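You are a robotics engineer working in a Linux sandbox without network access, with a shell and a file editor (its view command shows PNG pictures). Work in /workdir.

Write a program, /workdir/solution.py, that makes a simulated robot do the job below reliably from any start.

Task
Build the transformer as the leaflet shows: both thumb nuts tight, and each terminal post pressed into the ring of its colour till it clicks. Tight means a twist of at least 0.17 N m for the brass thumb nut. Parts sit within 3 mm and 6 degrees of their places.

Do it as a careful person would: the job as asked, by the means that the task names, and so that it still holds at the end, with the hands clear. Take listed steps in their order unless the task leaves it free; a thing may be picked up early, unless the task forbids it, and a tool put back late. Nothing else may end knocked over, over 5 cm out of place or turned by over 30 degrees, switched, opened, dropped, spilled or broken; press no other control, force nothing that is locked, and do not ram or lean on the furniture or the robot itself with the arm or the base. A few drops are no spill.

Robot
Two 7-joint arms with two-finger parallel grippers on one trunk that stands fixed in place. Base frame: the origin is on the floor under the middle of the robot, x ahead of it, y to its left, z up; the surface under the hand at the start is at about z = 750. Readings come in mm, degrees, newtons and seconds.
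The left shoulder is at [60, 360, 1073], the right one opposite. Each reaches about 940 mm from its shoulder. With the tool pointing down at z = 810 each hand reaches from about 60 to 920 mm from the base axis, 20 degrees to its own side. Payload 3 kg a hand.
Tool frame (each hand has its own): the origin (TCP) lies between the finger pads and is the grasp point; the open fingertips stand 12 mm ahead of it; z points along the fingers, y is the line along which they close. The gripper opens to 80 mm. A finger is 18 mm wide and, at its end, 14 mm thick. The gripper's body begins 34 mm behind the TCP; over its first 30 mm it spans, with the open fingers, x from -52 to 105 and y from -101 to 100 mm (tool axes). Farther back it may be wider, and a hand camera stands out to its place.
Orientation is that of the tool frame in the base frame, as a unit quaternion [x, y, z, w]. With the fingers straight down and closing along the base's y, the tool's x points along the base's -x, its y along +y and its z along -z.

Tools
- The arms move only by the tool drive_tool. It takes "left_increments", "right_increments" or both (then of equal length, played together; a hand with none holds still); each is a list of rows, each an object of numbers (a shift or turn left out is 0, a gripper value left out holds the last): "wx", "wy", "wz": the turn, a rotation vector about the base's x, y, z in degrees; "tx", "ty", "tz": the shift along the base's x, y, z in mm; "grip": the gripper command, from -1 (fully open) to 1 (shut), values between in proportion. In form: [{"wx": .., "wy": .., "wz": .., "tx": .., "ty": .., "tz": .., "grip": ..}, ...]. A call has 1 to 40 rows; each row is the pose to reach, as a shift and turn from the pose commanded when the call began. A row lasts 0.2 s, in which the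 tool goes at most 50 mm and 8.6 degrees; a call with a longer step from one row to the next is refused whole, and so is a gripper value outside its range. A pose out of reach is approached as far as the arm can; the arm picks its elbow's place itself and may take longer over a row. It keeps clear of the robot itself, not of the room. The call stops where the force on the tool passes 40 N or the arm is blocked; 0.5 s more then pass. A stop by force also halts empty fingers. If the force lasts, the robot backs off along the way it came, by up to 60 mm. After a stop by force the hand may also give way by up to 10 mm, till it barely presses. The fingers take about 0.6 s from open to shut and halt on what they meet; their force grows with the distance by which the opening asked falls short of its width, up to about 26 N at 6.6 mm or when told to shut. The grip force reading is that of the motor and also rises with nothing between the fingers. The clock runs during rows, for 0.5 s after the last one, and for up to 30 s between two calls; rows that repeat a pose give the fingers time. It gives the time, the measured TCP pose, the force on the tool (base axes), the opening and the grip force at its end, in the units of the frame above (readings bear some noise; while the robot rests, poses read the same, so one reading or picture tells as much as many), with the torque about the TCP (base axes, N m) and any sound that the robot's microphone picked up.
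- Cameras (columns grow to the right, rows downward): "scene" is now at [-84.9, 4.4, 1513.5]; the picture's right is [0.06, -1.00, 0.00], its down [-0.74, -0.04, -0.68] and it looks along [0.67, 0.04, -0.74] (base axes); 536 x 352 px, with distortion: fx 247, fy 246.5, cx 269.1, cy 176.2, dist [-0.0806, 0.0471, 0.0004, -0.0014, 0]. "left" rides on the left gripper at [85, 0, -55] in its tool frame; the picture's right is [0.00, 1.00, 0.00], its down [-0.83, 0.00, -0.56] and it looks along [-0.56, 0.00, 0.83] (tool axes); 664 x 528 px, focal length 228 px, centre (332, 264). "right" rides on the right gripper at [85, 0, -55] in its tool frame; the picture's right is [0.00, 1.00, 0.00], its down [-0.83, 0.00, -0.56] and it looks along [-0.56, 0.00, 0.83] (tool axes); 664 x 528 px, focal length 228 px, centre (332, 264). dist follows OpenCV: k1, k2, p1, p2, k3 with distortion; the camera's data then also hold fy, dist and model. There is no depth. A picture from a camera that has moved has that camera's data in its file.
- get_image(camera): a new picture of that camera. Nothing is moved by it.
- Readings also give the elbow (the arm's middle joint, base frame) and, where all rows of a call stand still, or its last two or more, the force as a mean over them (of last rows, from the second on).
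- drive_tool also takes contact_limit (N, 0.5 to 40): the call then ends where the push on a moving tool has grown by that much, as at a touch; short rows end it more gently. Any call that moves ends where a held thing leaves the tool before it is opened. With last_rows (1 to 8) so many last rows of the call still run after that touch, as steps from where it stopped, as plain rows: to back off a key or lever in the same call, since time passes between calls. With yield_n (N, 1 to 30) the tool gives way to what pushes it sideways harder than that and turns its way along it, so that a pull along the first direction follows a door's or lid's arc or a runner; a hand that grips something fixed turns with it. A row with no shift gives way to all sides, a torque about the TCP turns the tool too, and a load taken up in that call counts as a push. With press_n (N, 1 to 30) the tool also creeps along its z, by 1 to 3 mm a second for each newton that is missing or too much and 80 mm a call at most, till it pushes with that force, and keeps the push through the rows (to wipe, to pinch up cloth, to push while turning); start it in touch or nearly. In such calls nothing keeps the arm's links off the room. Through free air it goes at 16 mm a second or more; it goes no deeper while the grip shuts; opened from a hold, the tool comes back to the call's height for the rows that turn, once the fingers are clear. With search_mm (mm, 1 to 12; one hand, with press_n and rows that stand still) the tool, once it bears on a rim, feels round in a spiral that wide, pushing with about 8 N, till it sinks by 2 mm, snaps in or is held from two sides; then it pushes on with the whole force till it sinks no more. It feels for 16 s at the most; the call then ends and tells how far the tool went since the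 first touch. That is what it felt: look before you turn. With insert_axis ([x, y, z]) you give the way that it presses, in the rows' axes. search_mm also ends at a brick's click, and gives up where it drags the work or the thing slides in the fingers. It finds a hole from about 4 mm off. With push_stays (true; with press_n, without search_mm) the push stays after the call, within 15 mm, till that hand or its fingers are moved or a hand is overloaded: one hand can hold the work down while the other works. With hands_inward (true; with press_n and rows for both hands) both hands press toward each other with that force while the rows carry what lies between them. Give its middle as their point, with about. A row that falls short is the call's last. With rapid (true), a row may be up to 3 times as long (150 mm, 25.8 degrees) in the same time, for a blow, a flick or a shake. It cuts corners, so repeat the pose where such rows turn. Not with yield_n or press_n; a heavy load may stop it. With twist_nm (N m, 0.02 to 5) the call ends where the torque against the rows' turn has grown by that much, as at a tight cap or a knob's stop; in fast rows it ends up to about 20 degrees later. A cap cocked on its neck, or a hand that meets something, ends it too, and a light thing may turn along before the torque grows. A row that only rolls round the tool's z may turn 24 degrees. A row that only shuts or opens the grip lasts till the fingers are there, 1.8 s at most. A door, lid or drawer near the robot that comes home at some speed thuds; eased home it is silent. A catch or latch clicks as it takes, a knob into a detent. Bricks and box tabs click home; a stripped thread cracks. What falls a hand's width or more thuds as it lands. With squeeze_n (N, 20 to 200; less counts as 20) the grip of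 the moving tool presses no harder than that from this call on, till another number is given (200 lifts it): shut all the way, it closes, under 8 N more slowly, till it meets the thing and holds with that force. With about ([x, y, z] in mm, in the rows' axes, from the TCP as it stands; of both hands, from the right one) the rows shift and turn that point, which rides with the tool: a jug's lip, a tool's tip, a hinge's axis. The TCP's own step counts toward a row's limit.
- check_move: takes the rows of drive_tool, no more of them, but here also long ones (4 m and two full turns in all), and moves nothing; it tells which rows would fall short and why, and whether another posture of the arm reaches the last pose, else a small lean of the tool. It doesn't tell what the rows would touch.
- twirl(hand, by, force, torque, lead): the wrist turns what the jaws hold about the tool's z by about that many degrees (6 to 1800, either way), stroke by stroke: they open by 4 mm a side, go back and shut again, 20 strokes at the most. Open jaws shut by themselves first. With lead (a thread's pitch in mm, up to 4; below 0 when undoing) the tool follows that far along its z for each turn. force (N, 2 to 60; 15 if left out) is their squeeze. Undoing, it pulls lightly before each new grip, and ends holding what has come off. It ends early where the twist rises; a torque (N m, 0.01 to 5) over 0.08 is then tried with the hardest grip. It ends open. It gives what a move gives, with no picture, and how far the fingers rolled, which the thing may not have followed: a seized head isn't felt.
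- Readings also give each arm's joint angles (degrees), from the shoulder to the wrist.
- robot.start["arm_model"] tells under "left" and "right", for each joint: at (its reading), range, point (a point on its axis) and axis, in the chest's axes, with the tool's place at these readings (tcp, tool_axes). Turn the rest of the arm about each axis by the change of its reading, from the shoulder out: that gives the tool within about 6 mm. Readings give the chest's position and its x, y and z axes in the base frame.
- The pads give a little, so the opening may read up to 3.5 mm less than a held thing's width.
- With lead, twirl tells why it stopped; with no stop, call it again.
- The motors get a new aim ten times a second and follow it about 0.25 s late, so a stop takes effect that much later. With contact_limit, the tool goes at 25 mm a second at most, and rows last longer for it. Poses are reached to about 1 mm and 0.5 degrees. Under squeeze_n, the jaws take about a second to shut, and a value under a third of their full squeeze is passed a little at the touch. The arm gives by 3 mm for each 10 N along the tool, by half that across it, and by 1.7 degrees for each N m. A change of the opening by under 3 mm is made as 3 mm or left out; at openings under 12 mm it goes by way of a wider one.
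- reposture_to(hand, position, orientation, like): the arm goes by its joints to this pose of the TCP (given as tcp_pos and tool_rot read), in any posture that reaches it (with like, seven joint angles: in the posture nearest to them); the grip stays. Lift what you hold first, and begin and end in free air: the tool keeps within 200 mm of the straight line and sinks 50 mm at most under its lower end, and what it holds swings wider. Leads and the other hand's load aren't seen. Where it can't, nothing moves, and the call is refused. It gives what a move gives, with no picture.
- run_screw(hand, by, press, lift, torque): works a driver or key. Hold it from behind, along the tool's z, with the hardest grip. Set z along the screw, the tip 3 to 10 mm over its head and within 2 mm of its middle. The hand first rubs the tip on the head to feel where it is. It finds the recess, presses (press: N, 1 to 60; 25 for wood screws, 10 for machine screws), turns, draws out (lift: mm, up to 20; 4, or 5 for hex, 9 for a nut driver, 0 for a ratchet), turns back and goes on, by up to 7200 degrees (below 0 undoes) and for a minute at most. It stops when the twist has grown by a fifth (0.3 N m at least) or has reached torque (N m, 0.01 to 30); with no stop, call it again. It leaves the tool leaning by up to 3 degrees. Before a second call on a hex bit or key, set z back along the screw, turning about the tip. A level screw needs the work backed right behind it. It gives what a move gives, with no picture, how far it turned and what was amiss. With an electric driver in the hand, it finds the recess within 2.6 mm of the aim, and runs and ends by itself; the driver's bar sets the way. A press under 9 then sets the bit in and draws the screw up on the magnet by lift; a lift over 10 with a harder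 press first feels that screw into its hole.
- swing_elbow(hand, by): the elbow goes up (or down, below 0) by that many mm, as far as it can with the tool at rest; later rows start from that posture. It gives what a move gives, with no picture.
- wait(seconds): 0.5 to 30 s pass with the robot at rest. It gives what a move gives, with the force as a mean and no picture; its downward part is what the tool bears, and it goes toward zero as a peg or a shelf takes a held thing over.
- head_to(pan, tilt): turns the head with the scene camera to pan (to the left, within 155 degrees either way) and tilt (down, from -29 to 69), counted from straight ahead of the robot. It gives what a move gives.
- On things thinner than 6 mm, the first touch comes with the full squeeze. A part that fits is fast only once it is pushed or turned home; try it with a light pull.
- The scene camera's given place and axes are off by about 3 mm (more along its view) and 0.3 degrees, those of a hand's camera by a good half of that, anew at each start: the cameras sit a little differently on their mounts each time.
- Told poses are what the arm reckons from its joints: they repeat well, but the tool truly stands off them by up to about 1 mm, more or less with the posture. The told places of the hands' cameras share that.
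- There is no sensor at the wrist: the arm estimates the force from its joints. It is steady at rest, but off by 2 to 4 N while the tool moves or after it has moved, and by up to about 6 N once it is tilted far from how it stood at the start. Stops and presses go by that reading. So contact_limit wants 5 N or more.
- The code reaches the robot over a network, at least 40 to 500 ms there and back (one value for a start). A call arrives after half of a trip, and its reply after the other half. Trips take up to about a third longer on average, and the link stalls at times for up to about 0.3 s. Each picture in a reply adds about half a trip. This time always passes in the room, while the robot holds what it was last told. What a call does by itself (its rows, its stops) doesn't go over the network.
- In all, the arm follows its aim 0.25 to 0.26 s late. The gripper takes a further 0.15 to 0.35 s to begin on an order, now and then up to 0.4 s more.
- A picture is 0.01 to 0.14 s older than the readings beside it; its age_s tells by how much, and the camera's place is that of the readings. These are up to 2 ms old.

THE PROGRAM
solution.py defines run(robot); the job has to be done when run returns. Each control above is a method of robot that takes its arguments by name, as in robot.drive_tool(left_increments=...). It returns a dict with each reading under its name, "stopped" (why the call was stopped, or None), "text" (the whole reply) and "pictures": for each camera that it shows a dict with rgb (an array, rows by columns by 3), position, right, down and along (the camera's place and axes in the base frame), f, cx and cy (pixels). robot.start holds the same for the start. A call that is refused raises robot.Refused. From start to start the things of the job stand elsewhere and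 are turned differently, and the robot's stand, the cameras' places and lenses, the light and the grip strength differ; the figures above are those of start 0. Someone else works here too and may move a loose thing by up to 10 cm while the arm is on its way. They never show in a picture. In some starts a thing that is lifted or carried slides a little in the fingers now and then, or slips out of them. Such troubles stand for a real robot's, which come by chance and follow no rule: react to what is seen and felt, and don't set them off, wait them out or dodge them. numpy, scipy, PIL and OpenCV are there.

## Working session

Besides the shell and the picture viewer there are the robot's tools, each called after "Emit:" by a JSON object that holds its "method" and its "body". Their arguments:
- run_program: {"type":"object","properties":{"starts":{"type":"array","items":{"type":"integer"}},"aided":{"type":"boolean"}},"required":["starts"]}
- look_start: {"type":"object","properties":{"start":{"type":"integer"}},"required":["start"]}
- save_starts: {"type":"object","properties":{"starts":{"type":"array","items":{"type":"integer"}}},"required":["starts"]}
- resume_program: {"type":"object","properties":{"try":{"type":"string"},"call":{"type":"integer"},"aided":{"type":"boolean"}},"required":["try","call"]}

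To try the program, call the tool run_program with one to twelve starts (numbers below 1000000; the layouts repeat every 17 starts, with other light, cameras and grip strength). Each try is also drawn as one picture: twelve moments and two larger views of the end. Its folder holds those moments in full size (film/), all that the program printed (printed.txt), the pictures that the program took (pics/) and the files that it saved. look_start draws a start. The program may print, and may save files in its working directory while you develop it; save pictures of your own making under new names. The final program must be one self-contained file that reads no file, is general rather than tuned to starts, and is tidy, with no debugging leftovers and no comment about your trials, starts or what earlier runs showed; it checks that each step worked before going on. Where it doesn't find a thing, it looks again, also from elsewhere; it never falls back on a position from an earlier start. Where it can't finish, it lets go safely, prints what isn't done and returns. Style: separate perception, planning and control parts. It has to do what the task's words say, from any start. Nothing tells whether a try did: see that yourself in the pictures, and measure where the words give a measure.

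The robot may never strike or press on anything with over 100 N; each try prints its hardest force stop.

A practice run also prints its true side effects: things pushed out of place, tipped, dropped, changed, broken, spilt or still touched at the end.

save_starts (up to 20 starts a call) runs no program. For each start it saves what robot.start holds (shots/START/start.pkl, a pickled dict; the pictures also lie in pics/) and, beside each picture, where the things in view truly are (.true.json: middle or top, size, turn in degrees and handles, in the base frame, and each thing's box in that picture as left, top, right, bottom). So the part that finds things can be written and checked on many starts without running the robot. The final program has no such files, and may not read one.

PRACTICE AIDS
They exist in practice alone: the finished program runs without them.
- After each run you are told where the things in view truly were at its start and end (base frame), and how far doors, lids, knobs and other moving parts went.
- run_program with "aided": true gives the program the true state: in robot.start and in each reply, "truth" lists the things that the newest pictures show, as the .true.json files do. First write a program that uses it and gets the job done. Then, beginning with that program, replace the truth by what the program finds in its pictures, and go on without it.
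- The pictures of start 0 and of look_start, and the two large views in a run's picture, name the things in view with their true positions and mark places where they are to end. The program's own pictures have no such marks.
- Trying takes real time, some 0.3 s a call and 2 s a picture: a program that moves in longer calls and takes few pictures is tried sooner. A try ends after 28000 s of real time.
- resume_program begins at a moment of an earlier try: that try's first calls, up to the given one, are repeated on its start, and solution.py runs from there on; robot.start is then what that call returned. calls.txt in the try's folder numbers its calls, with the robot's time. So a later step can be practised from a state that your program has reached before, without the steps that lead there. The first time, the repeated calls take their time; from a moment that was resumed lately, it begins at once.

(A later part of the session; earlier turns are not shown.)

```bash
cd /workdir && cat src/0_head* src/a_geom* src/b_view* src/c_shape* src/d_kit*
```

```text
"""Builds the transformer kit as its leaflet shows."""
import collections
import copy
import functools
import itertools
import re

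import cv2
import numpy as np
from numpy.linalg import norm
from scipy import ndimage
from scipy.optimize import least_squares, linear_sum_assignment
from scipy.spatial import KDTree
from scipy.spatial.transform import Rotation


# ----------------------------------------------------------------------------
# Geometry helpers. A pose is a 4 x 4 matrix; lengths are mm, angles degrees.
# ----------------------------------------------------------------------------

UP = np.array([0.0, 0.0, 1.0])


def pose(position=(0, 0, 0), rotation=None):
    out = np.eye(4)
    out[:3, 3] = position
    if rotation is not None:
        out[:3, :3] = rotation
    return out


def turn(axis, degrees):
    return Rotation.from_euler(axis, degrees, degrees=True).as_matrix()


def from_rotvec(vector):
    return Rotation.from_rotvec(vector, degrees=True).as_matrix()


def to_rotvec(rotation):
    return Rotation.from_matrix(rotation).as_rotvec(degrees=True)


def flat(x, y, z, yaw):
    """The pose of something that stands level."""
    return pose((x, y, z), turn("z", yaw))


def inverse(frame):
    return np.linalg.inv(frame)


def apply(frame, points):
    return np.asarray(points, float) @ frame[:3, :3].T + frame[:3, 3]


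def shifted(frame, shift):
    return pose(frame[:3, 3] + shift, frame[:3, :3])


def raised(frame, height):
    return shifted(frame, (0, 0, height))


def nudged(frame, step):
    """The frame after a shift step[:3] and a turn step[3:] in its own axes."""
    return frame @ pose(step[:3], from_rotvec(step[3:]))


def distance(a, b):
    """How far apart two poses are, in mm and in degrees."""
    return norm(a[:3, 3] - b[:3, 3]), norm(to_rotvec(a[:3, :3] @ b[:3, :3].T))


def heading(vector):
    return float(np.degrees(np.arctan2(vector[1], vector[0])))


def direction(degrees):
    return np.array([np.cos(np.radians(degrees)), np.sin(np.radians(degrees)), 0.0])


def wrap(degrees, period=360.0):
    return (degrees + period / 2) % period - period / 2


def angle_between(a, b):
    return float(np.degrees(np.arccos(np.clip(np.dot(a, b) / norm(a) / norm(b), -1, 1))))


def box_corners(xs, ys, zs):
    return np.array(list(itertools.product(xs, ys, zs)), float)


def level_grid(xs, ys, z):
    """Points of a level plane: x by column, y by row."""
    x, y = np.meshgrid(xs, ys)
    return np.dstack([x, y, np.full(x.shape, z)])


def hand_down(yaw, lean=0.0, roll=0.0):
    """Tool axes, fingers down, with the camera on the side of the heading yaw. A lean
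    above 0 tips the hand over toward its camera; a roll tips it along its jaws."""
    return turn("z", yaw) @ turn("x", roll) @ turn("y", lean) @ turn("x", 180.0)


# ----------------------------------------------------------------------------
# Perception: pictures, and the fitting of outlines to them
# ----------------------------------------------------------------------------

TABLE = 750.0
CAMERA_PITCH = np.arctan2(85.0, 125.0)
CAMERA_MOUNT = pose((85, 0, -55), np.array([
    [0, 1, 0],
    [-np.cos(CAMERA_PITCH), 0, -np.sin(CAMERA_PITCH)],
    [-np.sin(CAMERA_PITCH), 0, np.cos(CAMERA_PITCH)]]).T)

# Log red/green, log blue/green and log brightness, each less that of the bench's wood.
TINTS = {
    "wood": (0, 0, -0.05), "pale": (-0.04, -0.06, 0.3), "brown": (0.14, 0.1, -0.4), "slate": (-0.3, 0.37, -0.25),
    "moss": (-0.5, 0.12, -0.15), "copper": (0.27, -0.2, 0.05), "brass": (0.03, -0.46, 0), "steel": (-0.17, 0.26, -0.05),
    "white": (-0.19, 0.24, 0.65), "black": (-0.12, 0.2, -0.7), "red": (0.7, 0.13, -0.2), "yellow": (0, -0.85, 0.1),
    "green": (-0.75, -0.2, -0.2), "blue": (-0.45, 0.75, -0.05), "sheen": (0.18, 0.02, 0.25), "shade": (0.02, -0.04, -0.65)}
TINT_WEIGHTS = np.array([1, 1, 0.3], np.float32)


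class View:
    """A hand camera's picture, with the tool pose that it was taken from."""

    def __init__(self, picture, opening, mount=CAMERA_MOUNT, wood=None):
        axes = np.array([picture[k] for k in ("right", "down", "along")], float).T
        told = pose(picture["position"], Rotation.from_matrix(axes).as_matrix())
        self.tool = told @ inverse(CAMERA_MOUNT)
        self.camera = self.tool @ mount
        self.opening = opening
        self.focal = picture["f"]
        self.centre = np.array([picture["cx"], picture["cy"]]) - 0.5
        self.rgb = np.asarray(picture["rgb"], np.float32)
        self.smooth = cv2.GaussianBlur(self.rgb, (0, 0), 0.7)
        self.free = self._free_of_gripper()
        logs = np.log(self.smooth + 4)
        tint = np.dstack([logs[..., 0] - logs[..., 1], logs[..., 2] - logs[..., 1], logs.mean(axis=2)])
        self.wood = self._tint_of_wood(tint, wood)
        known = np.array(list(TINTS.values()), np.float32) * TINT_WEIGHTS
        self.labels = np.argmax(((tint - self.wood) * TINT_WEIGHTS) @ known.T - np.sum(known ** 2, axis=1) / 2, axis=2)

    @property
    def eye(self):
        return self.camera[:3, 3]

    def project(self, points):
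        local = (np.asarray(points, float) - self.eye) @ self.camera[:3, :3]
        return self.focal * local[..., :2] / np.maximum(local[..., 2:], 1e-3) + self.centre

    def on_level(self, pixels, height):
        """Where the rays through these pixels meet a level plane."""
        plane = (np.asarray(pixels, float) - self.centre) / self.focal
        rays = np.concatenate([plane, np.ones_like(plane[..., :1])], -1) @ self.camera[:3, :3].T
        return self.eye + rays * ((height - self.eye[2]) / np.minimum(rays[..., 2:], -1e-3))

    def sample(self, pixels, image=None):
        pixels = np.asarray(pixels, np.float32)
        grid = pixels.reshape(-1, pixels.shape[-2], 2)
        image = self.smooth if image is None else image
        values = cv2.remap(image, grid[..., 0], grid[..., 1], cv2.INTER_LINEAR)
        return values.reshape(pixels.shape[:-1] + image.shape[2:])

    def shows(self, pixels):
        """Which of these pixels lie in the picture and are not hidden by the hand."""
        return self.sample(pixels, self.free) > 0.99

    def rectified(self, image, grid):
        """An image of this view as it lies on a level grid."""
        steps = np.c_[grid[0, 1] - grid[0, 0], grid[1, 0] - grid[0, 0], grid[0, 0] - self.eye]
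        lens = np.array([[self.focal, 0, self.centre[0]], [0, self.focal, self.centre[1]], [0, 0, 1]])
        return cv2.warpPerspective(image, lens @ self.camera[:3, :3].T @ steps, grid.shape[1::-1],
                                   flags=cv2.INTER_LINEAR | cv2.WARP_INVERSE_MAP)

    def nearness(self):
        """An image of 100 mm over the distance of the bench, 0 where the view runs flat."""
        rows, columns = np.indices(self.free.shape)
        ranges = norm(self.on_level(np.dstack([columns, rows]), TABLE) - self.eye, axis=2)
        return np.where(ranges < 3.5 * (self.eye[2] - TABLE), 100 / ranges, 0).astype(np.float32)

    def coloured(self, colours):
        """An image that is 1 where the picture has one of these colours, else 0."""
        return np.array([name in colours for name in TINTS], np.float32)[self.labels]

    def _tint_of_wood(self, tint, expected):
        if expected is None:
            pixels = self.project(level_grid(np.arange(400.0, 800, 5), np.arange(-400.0, 350, 5), TABLE))
            return np.median(self.sample(pixels, tint)[self.shows(pixels)], axis=0)
        some = tint[::4, ::4].reshape(-1, 3)
        alike = some[norm((some - expected) * (1, 1, 0.1), axis=1) < 0.07]
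        return np.median(alike, axis=0) if len(alike) > 2000 else expected

    def _free_of_gripper(self):
        free = np.zeros(self.rgb.shape[:2], np.float32)
        free[3:-3, 3:-3] = 1
        half = self.opening / 2
        solids = [box_corners((-20, 20), (-105, 105), (-50, -33))]
        for side in (-1, 1):
            pad = box_corners((-9.5, 9.5), (side * (half - 0.5), side * (half + 15)), (-6.5, 12.5))
            root = box_corners((-11, 11), (side * (half + 11), side * (half + 28)), (-36, -24))
            solids += [pad, np.vstack([pad[(pad[:, 2] < 0) & (abs(pad[:, 1]) > half + 1)]
                                       - (0, side * 6, 0), pad[abs(pad[:, 1]) > half + 1], root])]
        for corners in solids:
            fill_hull(free, self.project(apply(self.tool, corners)), 0)
        return free


def fill_hull(image, pixels, value):
    hull = cv2.convexHull(np.round(8 * np.clip(pixels, -4000, 4000)).astype(np.int32))
    cv2.fillConvexPoly(image, hull, value, shift=3)


class Edges:
    """Points on the edges of a thing, with the direction of the edge at each."""

    def __init__(self, points, tangents):
        self.points = np.asarray(points, float).reshape(-1, 3)
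        self.tangents = np.asarray(tangents, float).reshape(-1, 3)

    def __add__(self, other):
        return Edges(np.vstack([self.points, other.points]), np.vstack([self.tangents, other.tangents]))

    def __getitem__(self, chosen):
        return Edges(self.points[chosen], self.tangents[chosen])

    def __len__(self):
        return len(self.points)

    def moved(self, frame):
        return Edges(apply(frame, self.points), self.tangents @ frame[:3, :3].T)


NO_EDGES = Edges([], [])


def line(start, end, count=None):
    start, end = np.array(start, float), np.array(end, float)
    count = count or max(2, int(norm(end - start) / 1.5))
    share = (np.arange(count)[:, None] + 0.5) / count
    return Edges(start + share * (end - start), np.tile((end - start) / norm(end - start), (count, 1)))


def circle(x, y, z, radius, count=24):
    angle = (np.arange(count) + 0.5) * 2 * np.pi / count
    cos, sin, zero = np.cos(angle), np.sin(angle), 0 * angle
    return Edges(np.c_[x + radius * cos, y + radius * sin, zero + z], np.c_[-sin, cos, zero])


def rectangle(half_x, half_y, z, corner=1.5, x=0.0, spacing=1.5):
    """A level rectangle, less its corners."""
    a, b = half_x - corner, half_y - corner
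    na, nb = max(2, int(2 * a / spacing)), max(2, int(2 * b / spacing))
    return (line((x - a, -half_y, z), (x + a, -half_y, z), na) + line((x + half_x, -b, z), (x + half_x, b, z), nb)
            + line((x + a, half_y, z), (x - a, half_y, z), na) + line((x - half_x, b, z), (x - half_x, -b, z), nb))


def image_normals(view, edges):
    pixels = view.project(edges.points)
    along = view.project(edges.points + 0.2 * edges.tangents) - pixels
    along /= np.maximum(norm(along, axis=1, keepdims=True), 1e-9)
    return pixels, np.c_[along[:, 1], -along[:, 0]]


def find_edges(view, edges, reach):
    """For each edge point, the nearest sharp change of colour across the edge: its
    pixel, the direction across, and how much it is to be trusted (0 to 1)."""
    pixels, normals = image_normals(view, edges)
    offsets = np.arange(-reach - 1.5, reach + 1.51, 0.5)
    profile = view.sample(pixels[:, None] + offsets[:, None] * normals[:, None])
    change = norm(profile[:, 2:] - profile[:, :-2], axis=2)
    offsets, inner = offsets[2:-2], change[:, 1:-1]
    peaks = (inner >= change[:, :-2]) & (inner >= change[:, 2:])
    best = np.argmax(peaks * np.sqrt(inner) * np.exp(-0.5 * (offsets / reach) ** 2), axis=1)
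    rows = np.arange(len(best))
    before, at, after = (change[rows, best + k] for k in range(3))
    fine = 0.25 * (before - after) / np.minimum(before - 2 * at + after, -1e-6)
    found = pixels + (offsets[best] + np.clip(fine, -0.25, 0.25))[:, None] * normals
    level = np.maximum(profile.mean(axis=(1, 2)), 30.0)
    return found, normals, peaks[rows, best] * np.clip((at / level - 0.03) / 0.10, 0, 1)


def fit_edges(predict, count, prior, reaches=(4, 3, 2, 1.5, 1.5)):
    """Adjust `count` numbers, starting at 0, till the predicted edges lie on the pictured
    ones. predict(numbers) gives a list of (view, edges), always of the same points;
    prior is how far each number is expected to be off. Returns the numbers and the
    share of the points that found their edge."""
    numbers, support = np.zeros(count), 0.0
    stiffness = np.diag(1.0 / np.broadcast_to(prior, count) ** 2)
    for reach in reaches:
        found = [find_edges(view, edges, reach) for view, edges in predict(numbers)]
        targets, normals, trust = (np.concatenate(part) for part in zip(*found))

        def misses(values):
            pixels = np.vstack([view.project(edges.points) for view, edges in predict(values)])
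            return np.sum((pixels - targets) * normals, axis=1)

        miss = misses(numbers)
        slope = np.stack([(misses(numbers + 0.01 * unit) - miss) / 0.01 for unit in np.eye(count)], 1)
        step = np.zeros(count)
        for scale in (reach, reach / 2, reach / 3, reach / 3):
            weight = trust / (1 + ((miss + slope @ step) / scale) ** 2) ** 2
            step = -np.linalg.solve(slope.T @ (slope * weight[:, None]) + stiffness,
                                    slope.T @ (weight * miss) + stiffness @ numbers)
        numbers = numbers + step
        support = float(np.mean((trust > 0.25) & (abs(miss + slope @ step) < 0.8)))
    return numbers, support


class Prism:
    """A convex polygon (anticlockwise) drawn out along z; its rims may be bevelled."""

    def __init__(self, polygon, bottom, top, rims=("top", "bottom"), sides=True, spacing=1.5, bevel=0.0):
        self.polygon, self.bottom, self.top = np.array(polygon, float), bottom, top
        self.sides, self.spacing = sides, spacing
        following = np.roll(self.polygon, -1, axis=0)
        along = (following - self.polygon) / norm(following - self.polygon, axis=1, keepdims=True)
        self.outward = np.c_[along[:, 1], -along[:, 0], 0 * along[:, 0]]
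        self.walls = np.sum(self.outward[:, :2] * self.polygon, axis=1)
        self.normals, self.offsets = np.vstack([self.outward, UP, -UP]), np.r_[self.walls, top, -bottom]
        self.corners = np.vstack([np.c_[self.polygon, np.full(len(along), z)] for z in (bottom, top)])
        self.rims = NO_EDGES
        for rim in rims:
            sign, z = (1, top - bevel) if rim == "top" else (-1, bottom + bevel)
            for a, b, outward in zip(self.polygon, following, self.outward):
                side = line((*a, z), (*b, z), max(1, round(norm(b - a) / spacing)))
                self.rims += side.moved(pose(-bevel * outward))
            if bevel:
                self.normals = np.vstack([self.normals, (self.outward + sign * UP) / np.sqrt(2)])
                self.offsets = np.r_[self.offsets, (self.walls - bevel + sign * z) / np.sqrt(2)]

    def edges(self, eye):
        """The rims, and the two sides as they are seen from the eye."""
        edges = self.rims
        if self.sides:
            facing = self.outward @ eye > self.walls
            for corner in self.polygon[facing != np.roll(facing, 1)]:
                edges += line((*corner, self.bottom + 1), (*corner, self.top - 1),
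                              max(2, int((self.top - self.bottom) / self.spacing)))
        return edges

    def surface(self):
        """Points a few mm apart on the sides and on both ends."""
        closed = np.vstack([self.polygon, self.polygon[:1]])
        walked = np.r_[0, np.cumsum(norm(np.diff(closed, axis=0), axis=1))]
        stops = np.linspace(0, walked[-1], max(6, int(walked[-1] / 4)), endpoint=False)
        outline = np.c_[np.interp(stops, walked, closed[:, 0]), np.interp(stops, walked, closed[:, 1])]
        heights = np.linspace(self.bottom, self.top, 2 + int((self.top - self.bottom) / 9))
        spans = (np.linspace(low, high, 3 + int((high - low) / 12))[1:-1] for low, high in zip(closed.min(axis=0), closed.max(axis=0)))
        inner = np.array(list(itertools.product(*spans)))
        return np.vstack([np.c_[ring, np.full(len(ring), z)]
                          for ring, levels in ((outline, heights), (inner, (self.bottom, self.top))) for z in levels])

    def hides(self, points, eye, margin=-0.25):
        room = self.offsets + margin - points @ self.normals.T
        rate = (eye - points) @ self.normals.T
        share = room / np.where(abs(rate) < 1e-9, 1e-9, rate)
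        enters = np.max(np.where(rate < 0, share, 0), axis=1)
        leaves = np.min(np.where(rate >= 0, share, 1), axis=1)
        return np.maximum(enters, 0) < leaves


def round_section(radius, x=0.0, count=32):
    angle = (np.arange(count) + 0.5) * 2 * np.pi / count
    return np.c_[x + radius * np.cos(angle), radius * np.sin(angle)]


def box_section(half_x, half_y, corner=0.0, x=0.0):
    arc = np.linspace(0, np.pi / 2, 5) if corner else np.zeros(1)
    quarters = [np.c_[x + sx * (half_x - corner) + corner * np.cos(arc + k * np.pi / 2),
                      sy * (half_y - corner) + corner * np.sin(arc + k * np.pi / 2)]
                for k, (sx, sy) in enumerate(((1, 1), (-1, 1), (-1, -1), (1, -1)))]
    return np.vstack(quarters)


class Shape:
    """A thing as prisms, with further edges such as the rims of its holes."""

    def __init__(self, prisms, marks=NO_EDGES):
        self.prisms, self.marks = prisms, marks
        self.corners = np.vstack([prism.corners for prism in prisms])
        self.middle = (prisms[0].corners.min(axis=0) + prisms[0].corners.max(axis=0)) / 2
        self.radius = norm(self.corners - self.middle, axis=1).max()
        self.surface = np.vstack([prism.surface() for prism in prisms])

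    def hides(self, frame, points, eye, margin=-0.25):
        back = inverse(frame)
        points, eye = apply(back, points), apply(back, eye)
        return np.any([prism.hides(points, eye, margin) for prism in self.prisms], axis=0)

    def draw(self, image, frame, view, origin=0):
        """Set the shape's silhouette to 1, in an image that begins at the pixel `origin`."""
        for prism in self.prisms:
            fill_hull(image, view.project(apply(frame, prism.corners)) - origin, 1)

    def visible(self, frame, view, others=()):
        """The edges, in the thing's own axes, that the view shows; others are
        (shape, frame) of things that may stand in the way."""
        eye = apply(inverse(frame), view.eye)
        edges = sum((prism.edges(eye) for prism in self.prisms), self.marks)
        points = apply(frame, edges.points)
        shown = ~self.hides(frame, points, view.eye) & view.shows(view.project(points))
        for shape, where in others:
            shown &= ~shape.hides(where, points, view.eye, 0.3)
        return edges[shown]


# ----------------------------------------------------------------------------
# The kit. A part's origin lies in the middle of the face that it sits on, its
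# x runs along its length and its z points up when it is in its place.
# ----------------------------------------------------------------------------

LIMB_X, LIMB_HALF, LIMB_SHOULDER, LIMB_TOP = 35.0, 10.8, 92.2, 95.0
ROD_X, ROD_TOP = 76.0, 141.0
BOARD_THICKNESS, BLOCK_HEIGHT = 8.0, 12.0
POST_HEIGHT, PIN_LENGTH, POST_RADIUS = 20.0, 10.0, 7.3
SOCKET_X = (-44.0, -22.0, 0.0, 22.0, 44.0)
POST_COLOURS = ("black", "red", "yellow", "green", "blue")
AS_BUILT, ON_SIDE, ON_END, OVERTURNED = np.eye(3), turn("x", 90), turn("y", 90), turn("x", 180)


class Rest:
    """A way in which a shape lies on a level; it looks the same after a turn by `period`."""

    def __init__(self, shape, rotation, period):
        shift = -rotation @ shape.middle
        shift[2] = -(shape.corners @ rotation.T)[:, 2].min()
        self.pose, self.period = pose(shift, rotation), period
        self.upright, self.level = rotation is AS_BUILT, abs(rotation[2, 2]) > 0.5
        self.top = apply(self.pose, shape.prisms[0].corners)[:, 2].max()


class Kind:
    """A kind of thing: its shape, its colours, and the ways in which and levels on which it may lie,
    the usual ones first. The accent, (colours, corners), is a patch that tells its two ends apart."""

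    def __init__(self, name, shape, colours, rests, accent=None, levels=(TABLE,)):
        self.name, self.shape, self.colours, self.accent, self.levels = name, shape, colours, accent, levels
        self.rests = [Rest(shape, *rest) for rest in rests]
        self.height, self.large = shape.corners[:, 2].max(), shape.radius > 30


def holes(xs, z, radius, count=16):
    return sum((circle(x, 0, z, radius, count) for x in xs), NO_EDGES)


def ring_kind(name, height, colours):
    shape = Shape([Prism(box_section(25, 25, 9), 0, height, spacing=2)],
                  rectangle(11.35, 11.35, height, corner=1) + rectangle(11.35, 11.35, 0, corner=1))
    return Kind(name, shape, colours, [(AS_BUILT, 90), (ON_SIDE, 180)])


def post_kind(colour):
    shape = Shape([Prism(round_section(POST_RADIUS, count=24), 0, POST_HEIGHT, spacing=1.2, bevel=0.25),
                   Prism(round_section(2.8, count=12), -PIN_LENGTH, 0, rims=("bottom",), spacing=1.0, bevel=0.25)])
    colours = {"black": ("black", "steel"), "yellow": ("yellow", "brass")}.get(colour, (colour,))
    return Kind(colour + " post", shape, colours, [(ON_END, 360), (OVERTURNED, 1)], (("brass", "yellow"), shape.prisms[1].corners))


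CORE = Kind("core", Shape(
    [Prism(box_section(94.4, 44.5, 2), 0, 6.4, rims=("top",), sides=False, spacing=3),
     Prism(box_section(68, 20), 6, 28, rims=(), sides=False)]
    + [Prism(box_section(LIMB_HALF, LIMB_HALF, 0, x), 30, LIMB_SHOULDER, rims=("top",), spacing=2) for x in (-LIMB_X, LIMB_X)]
    + [Prism(round_section(2.8, x, 24), 30, ROD_TOP - 2, rims=(), spacing=2) for x in (-ROD_X, ROD_X)]),
    ("slate", "steel", "black"), [(AS_BUILT, 180)])
SPACER = ring_kind("spacer", 10, ("moss",))
COPPER_COIL = ring_kind("copper coil", 24, ("copper", "sheen"))
TAPED_COIL = ring_kind("taped coil", 20, ("yellow", "brass"))
YOKE = Kind("yoke", Shape([Prism(box_section(86, 11), 0, 16, rims=("top",), spacing=3, bevel=0.6)], holes((-ROD_X, ROD_X), 16, 3.3)),
            ("steel", "black", "white"), [(AS_BUILT, 180)])
SLEEVE = Kind("sleeve", Shape([Prism(round_section(9.85), 0, 14, bevel=0.2)]),
              ("white", "steel"), [(AS_BUILT, 1), (ON_SIDE, 180)])
BOARD = Kind("board", Shape([Prism(box_section(89, 24, 4), 0, BOARD_THICKNESS, rims=("top",), sides=False, spacing=3, bevel=0.3)],
                            holes((-ROD_X, ROD_X) + SOCKET_X, BOARD_THICKNESS, 3.2) + holes(SOCKET_X, BOARD_THICKNESS, 10.4, 24)),
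             ("brown",) + POST_COLOURS, [(AS_BUILT, 360)],
             (("white", "steel"), box_corners((-30, 52), (-20, -13), [BOARD_THICKNESS])), (TABLE + BLOCK_HEIGHT, TABLE))
NUT = Kind("nut", Shape([Prism(round_section(12.3), 4.3, 14, bevel=0.3),
                         Prism(round_section(7.7), 0, 4.3, rims=("bottom",), sides=False, bevel=0.3)],
                        circle(0, 0, 14, 3.3) + circle(0, 0, 0, 3.3)),
           ("brass", "yellow"), [(AS_BUILT, 1), (OVERTURNED, 1), (ON_SIDE, 360)])
POSTS = {colour: post_kind(colour) for colour in POST_COLOURS}
RACK = Kind("rack", Shape([Prism(box_section(100, 18, 3), 0, 14, rims=("top",), sides=False, spacing=3)],
                          holes((-80, -40, 0, 40, 80), 14, 3.5)), ("pale",), [(AS_BUILT, 180)])
BLOCK = Kind("block", Shape([Prism(box_section(60, 12), 0, BLOCK_HEIGHT)]), ("pale",), [(AS_BUILT, 180)])
KIT = [CORE, BOARD, YOKE, RACK] + [TAPED_COIL, COPPER_COIL] * 2 + [SPACER] * 4 + [SLEEVE, NUT] * 2 + list(POSTS.values())


class Thing:
    """One thing on the bench. Its frame is None while its place is not known; once
    it is built in, its seat is its pose in the core's axes."""

    def __init__(self, kind, frame=None, rest=None, quality=0.0):
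        self.kind, self.frame, self.rest, self.quality = kind, frame, rest, quality
        self.seat = self.lost_at = None

    @property
    def middle(self):
        return apply(self.frame, self.kind.shape.middle)

    @property
    def base(self):
        """The level pose under its middle, at the height of its lowest point."""
        return flat(*self.middle[:2], apply(self.frame, self.kind.shape.corners)[:, 2].min(),
                    heading(self.frame[:3, :3] @ self.rest.pose[0, :3]))

    @property
    def tilted(self):
        return angle_between(self.frame[:3, :3] @ self.rest.pose[2, :3], UP) > 0.5

    @property
    def perched(self):
        """Whether it has come to lie or to lean on some other thing."""
        return self.tilted or all(abs(self.base[2, 3] - level) > 1 for level in self.kind.levels)

    def at(self, base):
        return Thing(self.kind, base @ self.rest.pose, self.rest)

    def lose(self, point):
        self.frame, self.seat, self.lost_at = None, None, point
```

```bash
cd /workdir && cat src/e_fit* src/f_find* src/fz_world*
```

```text
def pad_edges(opening):
    """The outline of both dark finger pads, in tool axes."""
    edges = NO_EDGES
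    for side in (-1, 1):
        def at(x, depth, z):
            return x, side * (opening / 2 + depth), z
        edges += (line(at(8.6, 9.29, -4.5), at(8.6, 9.29, 8.5), 14) + line(at(7, 7.92, -5.3), at(-7, 7.92, -5.3), 10)
                  + line(at(-8.75, 2.5, -4.99), at(-8.75, 7, -4.99), 6) + line(at(8.6, 2.5, 10.06), at(8.6, 8, 10.06), 6))
    return edges


def calibrate_camera(view):
    """Where the camera truly sits on the hand, from where it sees the finger pads."""
    pads = pad_edges(view.opening).moved(view.tool)
    brightness = np.log(view.smooth.mean(axis=2) + 8)
    pixels, normals = image_normals(view, pads)
    shifts = np.array(list(itertools.product(np.arange(-25.0, 26.0), repeat=2)))[:, None]
    seen = []
    for outline, across in zip(np.split(pixels, 2), np.split(normals, 2)):
        outward = 1.5 * across * np.sign(np.sum((outline - outline.mean(0)) * across, axis=1))[:, None]
        contrast = (view.sample(outline + shifts + outward, brightness)
                    - view.sample(outline + shifts - outward, brightness))
        seen.append(outline + shifts[np.clip(contrast, -0.5, 0.5).mean(axis=1).argmax()])

    def remounted(error):
        other = copy.copy(view)
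        other.camera = view.tool @ nudged(CAMERA_MOUNT, error)
        return other

    rough = least_squares(lambda shift: (remounted(np.r_[shift, 0, 0, 0]).project(pads.points) - np.vstack(seen)).ravel(),
                          np.zeros(3)).x
    rough = np.r_[rough, 0, 0, 0]
    fine, support = fit_edges(lambda error: [(remounted(rough + error), pads)], 6, (10, 10, 10, 0.02, 0.02, 0.3))
    return nudged(CAMERA_MOUNT, rough + fine), support


def refine(shape, frame, views, prior, others=(), pivot=None, reaches=(3, 2, 1.5)):
    """The pose near `frame` at which the shape fits the views best, and how well (0 to 1).
    prior: the expected errors along and about the axes of `pivot` (else of the frame)."""
    support = 0.0
    for stage in (reaches, reaches[-1:] * 2):
        seen = [(view, shape.visible(frame, view, others)) for view in views]
        seen = [(view, edges) for view, edges in seen if len(edges) >= 8]
        if not seen:
            return frame, 0.0
        about = frame if pivot is None else pivot
        rest = inverse(about) @ frame
        step, support = fit_edges(
            lambda step: [(view, edges.moved(nudged(about, step) @ rest)) for view, edges in seen], 6, prior, stage)
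        frame = nudged(about, step) @ rest
    return frame, support


def area_grid(area, step, height):
    """An area is (x from, x to, y from, y to)."""
    return level_grid(np.arange(*area[:2], step), np.arange(*area[2:], step), height)


def area_round(point, reach):
    return point[0] - reach, point[0] + reach, point[1] - reach, point[1] + reach


def cover(view, things):
    """An image that is 1 where the view shows neither the hand nor any of these things."""
    hidden = np.zeros(view.free.shape, np.uint8)
    for thing in things:
        thing.kind.shape.draw(hidden, thing.frame, view)
    return view.free * (cv2.dilate(hidden, np.ones((5, 5), np.uint8)) == 0)


def likeness(kind, frame, view, usable):
    """How much more of the kind's colours lies in its silhouette than round it (1 at
    best), and the share of the silhouette that could be looked at."""
    pixels = view.project(apply(frame, kind.shape.corners))
    band = int(np.clip(4 * view.focal / norm(frame[:3, 3] - view.eye), 3, 10))
    low = np.floor(np.clip(pixels.min(axis=0), -300, 900)).astype(int) - band - 2
    size = np.ceil(np.clip(pixels.max(axis=0), -300, 900)).astype(int) + band + 2 - low
    inside = np.zeros(size[::-1], np.uint8)
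    kind.shape.draw(inside, frame, view, low)
    around = cv2.dilate(inside, np.ones((2 * band + 1,) * 2, np.uint8)) - cv2.dilate(inside, np.ones((3, 3), np.uint8))

    def crop(image):
        return cv2.warpAffine(image, np.c_[np.eye(2), -low], tuple(map(int, size)), flags=cv2.INTER_NEAREST)

    usable = crop(usable)
    colour = crop(view.coloured(kind.colours + (kind.accent[0] if kind.accent else ()))) * usable
    fill, spill = ((colour * part).sum() / max((usable * part).sum(), 1) for part in (inside, around))
    return float(fill - spill), float((usable * inside).sum() / max(inside.sum(), 1))


def shows_collar(base, view):
    """Whether a nut that lies flat has its collar up; its other face is plain."""
    rings = np.array([apply(base, circle(0, 0, 14, radius).points) for radius in np.arange(5.5, 10.6, 0.5)])
    brightness = view.sample(view.project(rings)).mean(axis=2)
    return np.sort(np.ptp(brightness, axis=0))[-12:].mean() > 0.24 * brightness.mean()


TILT_DOUBT = 0.06


class Sight:
    """Some views, less what known things hide in them."""

    def __init__(self, views, known=()):
        self.views, self.known = views, list(known)
        self.usable = [cover(view, self.known) for view in views]
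        self.weights = [usable * view.nearness ** 6 for view, usable in zip(views, self.usable)]

    def from_above(self, area, step, colours, heights):
        """How much each spot of an area has these colours at all of these heights."""
        shares = []
        for height in heights:
            grid = area_grid(area, step, height)
            total = sum(view.rectified(np.dstack([weight * view.coloured(colours), weight]), grid)
                        for view, weight in zip(self.views, self.weights))
            shares.append(np.where(total[..., 1] > 0, total[..., 0] / np.maximum(total[..., 1], 1e-20), 0.3))
        return np.min(shares, axis=0).astype(np.float32)

    def showing(self, thing):
        """The two nearest views that show most of a thing's place, with what is usable of them."""
        nearest = sorted(zip(self.views, self.usable), key=lambda pair: norm(pair[0].eye - thing.middle))
        return list(itertools.islice((pair for pair in nearest if likeness(thing.kind, thing.frame, *pair)[1] > 0.45), 2))

    def check(self, thing):
        """The thing as fitted to the nearest views, with a quality from 0 to 1. A level one stays level."""
        kind, chosen = thing.kind, self.showing(thing)
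        if not chosen:
            return Thing(kind, thing.frame, thing.rest)
        others = [(other.kind.shape, other.frame) for other in self.known if norm(other.middle - thing.middle) < 250]
        prior = (4, 4, 6, 10, 10, 6) if thing.tilted else (4, 4, 0.6, 0.01, 0.01, 6)
        frame, support = refine(kind.shape, thing.frame, [view for view, _ in chosen], prior, others, thing.base, (5, 3, 2, 1.5))
        colour = np.mean([likeness(kind, frame, *pair)[0] for pair in chosen])
        seen = Thing(kind, frame, thing.rest)
        lowest = seen.base[2, 3]
        if thing.tilted:
            seen.frame = raised(frame, max(TABLE - lowest, 0))
        else:
            seen = seen.at(raised(seen.base, thing.base[2, 3] - lowest))
        seen.quality = float(np.sqrt(max(colour, 0) * support)) - TILT_DOUBT * thing.tilted * (1 + max(TABLE - lowest, 0) / 4)
        return seen

    def lean(self, thing):
        """The best fit of a thing near a level sighting of it, with one side up on something."""
        kind, eye = thing.kind, min((view.eye for view in self.views), key=lambda eye: norm(eye - thing.middle))
        length, width, _ = np.ptp(apply(thing.rest.pose, kind.shape.corners), axis=0)
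        fits = []
        for (axis, span), lift in itertools.product((("x", width), ("y", length)), (-16, -7, 7, 16)):
            start = thing.at(thing.base @ pose(rotation=turn(axis, np.clip(np.degrees(lift / span), -25, 25))))
            ray = eye - start.middle
            start.frame = shifted(start.frame, ray / ray[2] * (thing.base[2, 3] - start.base[2, 3]))
            fits.append(self.check(start))
        seen = self.check(max(fits, key=lambda fit: fit.quality))
        return seen if seen.middle[2] > TABLE + thing.rest.top / 2 + 2 else thing

    def search(self, kind, rest, level, area, step, count):
        """The places in an area that are most like the kind, lying on this level."""
        grid = area_grid(area, step, level)
        heights = level + rest.top * np.array((0.1, 0.95) if rest.level else (0.5,))
        body = self.from_above(area, step, kind.colours, heights)
        accent = kind.accent and self.from_above(area, step, kind.accent[0], heights[-1:])
        yaws = np.arange(0, rest.period, min(12.0, 150 * step / kind.shape.radius))
        scores = []
        for yaw in yaws:
            frame = flat(0, 0, 0, yaw) @ rest.pose
            kernels = template(kind, frame, step)
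            scores.append(cv2.filter2D(body, -1, kernels[0], borderType=cv2.BORDER_REPLICATE))
            if kind.accent:
                scores[-1] += 0.25 * cv2.filter2D(accent, -1, kernels[1])
        best, chosen = np.max(scores, axis=0), np.argmax(scores, axis=0)
        sightings = []
        while len(sightings) < count and best.max() > 0.3:
            peak = np.unravel_index(best.argmax(), best.shape)
            sightings.append(self.check(Thing(kind, flat(*grid[peak], yaws[chosen[peak]]) @ rest.pose, rest)))
            best[norm(grid - grid[peak], axis=2) < 0.7 * kind.shape.radius + 3] = 0
        return sightings


def template(kind, frame, step):
    """Filters that answer to the kind's footprint, and to its accent, seen from above."""
    half, fine = int((kind.shape.radius + 8) / step), 3

    def footprint(corners, grown=0.0):
        image = np.zeros(((2 * half + 1) * fine,) * 2, np.uint8)
        fill_hull(image, (apply(frame, corners)[:, :2] / step + half + 0.5) * fine - 0.5, 1)
        image = cv2.distanceTransform(1 - image, cv2.DIST_L2, 3) <= grown * fine / step
        return cv2.resize(image.astype(np.float32), (2 * half + 1,) * 2, interpolation=cv2.INTER_AREA)

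    body = footprint(kind.shape.prisms[0].corners)
    accent = footprint(kind.accent[1]) if kind.accent else 0 * body
    around = (footprint(kind.shape.prisms[0].corners, 6) - body) * (1 - accent)
    return body / body.sum() - around / around.sum(), accent / max(accent.sum(), 1)


def overlap(one, other):
    """Whether two sightings claim the same spot."""
    def holds(outer, inner):
        local = apply(inverse(outer.frame), inner.middle)
        return np.all(abs(local - outer.kind.shape.middle)[:2] < np.ptp(outer.kind.shape.corners, axis=0)[:2] / 2 + 2)
    return norm((one.middle - other.middle)[:2]) < 12 or any(
        a.rest.level and holds(a, b) for a, b in ((one, other), (other, one)))


def find_things(missing, known, views, area, step, least, any_rest=False):
    """Give the missing things the best places that the views offer, large things first."""
    known = list(known)
    for low, high, coarseness in ((140, np.inf, 2), (60, 140, 1.6), (25, 60, 1.3), (0, 25, 1)):
        wanted = [thing for thing in missing if low <= thing.kind.shape.radius < high]
        if not wanted:
            continue
        sight, sightings = Sight(views, known), []
        for kind in dict.fromkeys(thing.kind for thing in wanted):
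            count = 4 + sum(thing.kind is kind for thing in wanted)
            found = [seen for rest, level in list(itertools.product(kind.rests, kind.levels))[:None if any_rest else 1]
                     for seen in sight.search(kind, rest, level, area, step * coarseness, count)]
            best = sorted(found, key=lambda seen: -seen.quality)[:2]
            if any_rest and kind.large and best and best[0].quality < 0.8:
                found += [sight.lean(seen) for seen in best]
            sightings += found
        for seen in sorted(sightings, key=lambda seen: -seen.quality):
            thing = next((thing for thing in wanted if thing.kind is seen.kind and thing.frame is None), None)
            rivals = [other for other in known if other.kind is seen.kind or not seen.tilted]
            if thing and seen.quality > least and not any(overlap(seen, other) for other in rivals):
                thing.frame, thing.rest, thing.quality = seen.frame, seen.rest, seen.quality
                known.append(thing)


SURVEY_AREA = (300.0, 1040.0, -700.0, 560.0)
BENCH_AREA, MAP_STEP = (280.0, 1160.0, -900.0, 640.0), 4.0
CLUTTER_HEIGHT, LEAFLET_HEIGHT, LEAFLET_LEAN = 36.0, 270.0, 0.62


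class BenchMap:
    """Where the bench is bare, and what stands on it besides the kit. Whatever reaches
    far back from bare wood is taken for a leaflet, which leans away from the robot."""

    def __init__(self, views, things):
        self.grid = area_grid(BENCH_AREA, MAP_STEP, TABLE)
        wood = np.max([view.rectified(cv2.blur(view.coloured(("wood", "pale", "shade")), (3, 3)) * view.free * (view.nearness > 0.17),
                                      self.grid) for view in views], axis=0) > 0.9
        wood = ndimage.binary_opening(wood, np.ones((3, 3)))
        for thing in things:
            under = np.zeros(wood.shape, np.uint8)
            fill_hull(under, self._cells(apply(thing.frame, thing.kind.shape.corners)), 1)
            wood |= ndimage.binary_dilation(under, iterations=4)
        pieces, _ = ndimage.label(wood)
        self.bare = ~ndimage.binary_opening(pieces != np.argmax(np.bincount(pieces[wood])), np.ones((4, 4)))
        self.room = ndimage.distance_transform_edt(self.bare) * MAP_STEP
        self.points = self._obstacles()

    def _cells(self, points):
        return (np.asarray(points)[..., :2] - self.grid[0, 0, :2]) / MAP_STEP

    def room_at(self, point):
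        column, row = np.round(self._cells(point)).astype(int)
        return self.room[row, column]

    def _obstacles(self):
        columns = np.arange(self.bare.shape[1])
        front = np.maximum.accumulate(np.where(self.bare, columns, -1), axis=1)
        back = np.minimum.accumulate(np.where(self.bare, columns, columns[-1])[:, ::-1], axis=1)[:, ::-1]
        taken = ndimage.binary_opening(~self.bare & (front >= 0), np.ones((4, 4)))
        leaning = taken & ((back - front) * MAP_STEP > 120) & (np.cumsum(self.bare, axis=1) * MAP_STEP > 200)
        leaning = ndimage.binary_opening(leaning, np.ones((8, 8)))
        height = np.where(leaning, np.minimum((columns - front) * MAP_STEP / LEAFLET_LEAN, LEAFLET_HEIGHT), CLUTTER_HEIGHT) * taken
        lowest = ndimage.minimum_filter(height, 5)
        points = [self.grid[row, column] + (0, 0, z)
                  for row, column in 2 * np.argwhere(taken[::2, ::2])
                  for z in np.arange(height[row, column], lowest[row, column] - 1, -14)]
        return np.reshape(points, (-1, 3))


class World:
    """What is known of the bench and of the things on it."""

    def __init__(self):
        self.things = [Thing(kind) for kind in KIT]
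        self.core, self.board = self.of_kind(CORE)[0], self.of_kind(BOARD)[0]
        self.fixtures, self.bench, self.mishaps = [], None, []

    def of_kind(self, kind):
        return [thing for thing in self.things if thing.kind is kind]

    def missing(self):
        return [thing for thing in self.things if thing.frame is None]

    def known(self, but=None):
        return [thing for thing in self.things if thing.frame is not None and thing is not but]

    def built(self, but=None):
        return [thing for thing in self.known(but) if thing is self.core or thing.seat is not None]

    def loose(self):
        return [thing for thing in self.things if thing.frame is not None and thing.seat is None and thing is not self.core]

    def obstacles(self, ignored=()):
        points = surfaces(thing for thing in self.known() + self.fixtures if thing not in ignored)
        return np.vstack([points, self.bench.points]) if self.bench else points

    def wariness(self, side, tool):
        """A cost for poses like those at which this arm has run into trouble."""
        return sum(25 * np.exp(-norm(np.divide(distance(tool, other), (60, 25))) ** 2)
                   for arm, other in self.mishaps if arm == side)

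    def support(self, seat):
        return (self.board if seat.on_board else self.core).frame

    def move_core(self, frame):
        """Stand the core at a frame, its x to the robot's right, and take along what sits on it."""
        self.core.frame = flat(*frame[:2, 3], TABLE, wrap(heading(frame[:, 0]) + 90, 180) - 90)
        for thing in self.built(but=self.core):
            thing.frame = self.core.frame @ thing.seat

    def build_in(self, thing, seat, yaw):
        thing.frame = self.support(seat) @ flat(seat.x, 0, seat.height, yaw)
        thing.seat, seat.part = inverse(self.core.frame) @ thing.frame, thing

    def survey(self, views):
        """Find all that is missing, and map the rest of the bench."""
        find_things(self.missing(), self.known(), views, SURVEY_AREA, 2.0, 0.45, any_rest=self.bench is not None)
        if self.board in self.loose() and self.board.base[2, 3] > TABLE + 1 and not self.fixtures:
            self.fixtures.append(Thing(BLOCK, raised(self.board.base, -BLOCK_HEIGHT), BLOCK.rests[0]))
        if self.core.frame is not None:
            self.move_core(self.core.frame)
        self.bench = BenchMap(views, self.known())

    def review(self, views, point):
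        """Check the loose things round a point, and look there for those that are missing."""
        for thing in self.loose():
            if norm((thing.middle - point)[:2]) < 100 + thing.kind.shape.radius:
                sight = Sight(views, self.known(thing))
                if sight.showing(thing):
                    seen = sight.check(thing)
                    if seen.quality > 0.45:
                        thing.frame = seen.frame
                    else:
                        thing.lose(thing.middle)
        find_things(self.missing(), self.known(), views, area_round(point, 250), 2.0, 0.55, any_rest=True)
        for fixture in self.fixtures:
            self.follow(fixture, views[-1], 120)

    def find_perched(self, thing, views):
        """Look round the place where a thing was lost, for it to lie on other things."""
        kind, point = thing.kind, thing.lost_at
        sight = Sight(views, [other for other in self.known() if other.kind.colours[0] in kind.colours])
        tops = {2 * round(apply(other.frame, prism.corners)[:, 2].max() / 2) for other in self.known() + self.fixtures
                for prism in other.kind.shape.prisms[:2] if norm((other.middle - point)[:2]) < 220}
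        sightings = [seen for level in tops | {TABLE + 3} for rest in kind.rests
                     for seen in sight.search(kind, rest, level, area_round(point, 170), 2.0 + kind.shape.radius / 50, 1)]
        if kind.large:
            sightings += [sight.lean(seen) for seen in sorted(sightings, key=lambda seen: -seen.quality)[:3]]
        seen = max(sightings, key=lambda seen: seen.quality, default=Thing(kind))
        if seen.quality > (0.5 if kind.large else 0.35):
            thing.frame, thing.rest, thing.quality = seen.frame, seen.rest, seen.quality

    def follow(self, thing, view, reach):
        """Find a loose thing again within reach of its last place. Returns whether it is there."""
        seen, known = Thing(thing.kind), self.known(thing)
        find_things([seen], known, [view], area_round(thing.middle, reach), 1.5, 0.55, any_rest=True)
        sight = Sight([view], [] if thing.perched else known)
        seen = max(sight.check(thing), seen, key=lambda seen: seen.quality + 0.05 * (seen.rest is thing.rest))
        if seen.quality <= (0.55 if not thing.perched else 0.45 if thing.kind.large else 0.3):
            return False
        if thing.kind is NUT and seen.rest.level:
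            faces = [sight.check(Thing(NUT, seen.base @ rest.pose, rest)) for rest in NUT.rests[:2]]
            seen = faces[int(shows_collar(faces[0].base, view))]
        turned = heading((inverse(thing.base) @ seen.base)[:, 0])
        alike = inverse(seen.rest.pose) @ flat(0, 0, 0, wrap(turned, seen.rest.period) - turned) @ seen.rest.pose
        thing.frame, thing.rest, thing.quality = seen.frame @ alike, seen.rest, seen.quality
        return True

    def follow_core(self, view, hiding=()):
        """Fit the core anew, by the board once that is on. Returns whether it is still about where it was."""
        thing = self.core if self.board.seat is None else self.board
        others = [(other.kind.shape, other.frame) for other in self.built(but=thing)] + list(hiding)
        fits = [refine(thing.kind.shape, thing.frame @ flat(x, y, 0, 0), [view], (2, 2, 1, 0.01, 0.01, 1), others)
                for x, y in ((0, 0), (3, 3), (3, -3), (-3, 3), (-3, -3))]
        frame, self.core.quality = max(fits, key=lambda fit: fit[1] + 0.05 * (fit is fits[0]))
        if self.core.quality > 0.45:
            self.move_core(frame)
        return self.core.quality > 0.45

    def find_core(self, view):
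        """Find the core again, with all that sits on it. Returns whether the view shows it."""
        thing, last = self.core if self.board.seat is None else self.board, self.core.frame
        sightings = Sight([view]).search(thing.kind, thing.rest, thing.frame[2, 3], area_round(thing.middle, 250), 3.0, 4)
        fits = []
        for frame in [last] + [seen.frame for seen in sightings]:
            self.move_core(frame)
            if self.follow_core(view) and self.follow_core(view):
                fits.append((self.core.quality, self.core.frame))
        self.move_core(max(fits, key=lambda fit: fit[0], default=(0, last))[1])
        return bool(fits)

    def height_seen(self, seat, view):
        """How far above its seat the view shows a part that was put on; None if it is not there."""
        others = [(other.kind.shape, other.frame) for other in self.built(but=seat.part)]
        fits = [refine(seat.kind.shape, raised(seat.part.frame, height), [view], (0.3, 0.3, 2, 0.2, 0.2, 1), others)
                for height in np.arange(0, seat.entry - seat.height + 2, 3)]
        frame, seat.part.quality = max(fits, key=lambda fit: fit[1] + 0.1 * (fit is fits[0]))
        return frame[2, 3] - seat.part.frame[2, 3] if seat.part.quality > 0.55 else None

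    def ring_colours(self, view):
        """The colour of each ring on the board, from its left end on."""
        def share(x, colour):
            ring = circle(x, 0, BOARD_THICKNESS, 6) + circle(x, 0, BOARD_THICKNESS, 8)
            pixels = view.project(apply(self.board.frame, ring.points))
            return view.sample(pixels, view.coloured(POSTS[colour].colours)).mean()

        shares = np.array([[share(x, colour) for colour in POST_COLOURS] for x in SOCKET_X])
        rings, colours = linear_sum_assignment(shares, maximize=True)
        return [POST_COLOURS[index] for index in colours] if np.sort(shares[rings, colours])[1] > 0.5 else None


def hold_seen(kind, hold, view):
    """How a thing lies in the jaws, where it may have sunk or swung from `hold`, and the
    quality (0 to 1) of that sighting."""
    pivot = flat(*view.tool[:3, 3], heading(view.tool[:, 1]) - 90)

    def fitted(start, swing):
        frame, support = refine(kind.shape, start, [view], (0.3, 0.3, 2, 0.2, swing, 0.3), pivot=pivot)
        return frame, float(np.sqrt(max(likeness(kind, frame, view, view.free)[0], 0) * support))

    best = fitted(view.tool @ hold, 0.02)
    for sunk in (3, 6, 9):
        best = max(best, fitted(raised(view.tool @ hold, -sunk), 0.02), key=lambda fit: fit[1] + 0.04 * (fit is best))
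    starts = [view.tool @ pose(rotation=turn("y", swing)) @ inverse(view.tool) @ best[0] for swing in (0, -6, 6, -12, 12)]
    swung = max((fitted(start, 4) for start in starts), key=lambda fit: fit[1])
    frame, quality = swung if swung[1] > best[1] + 0.08 else best
    return inverse(view.tool) @ frame, quality
```

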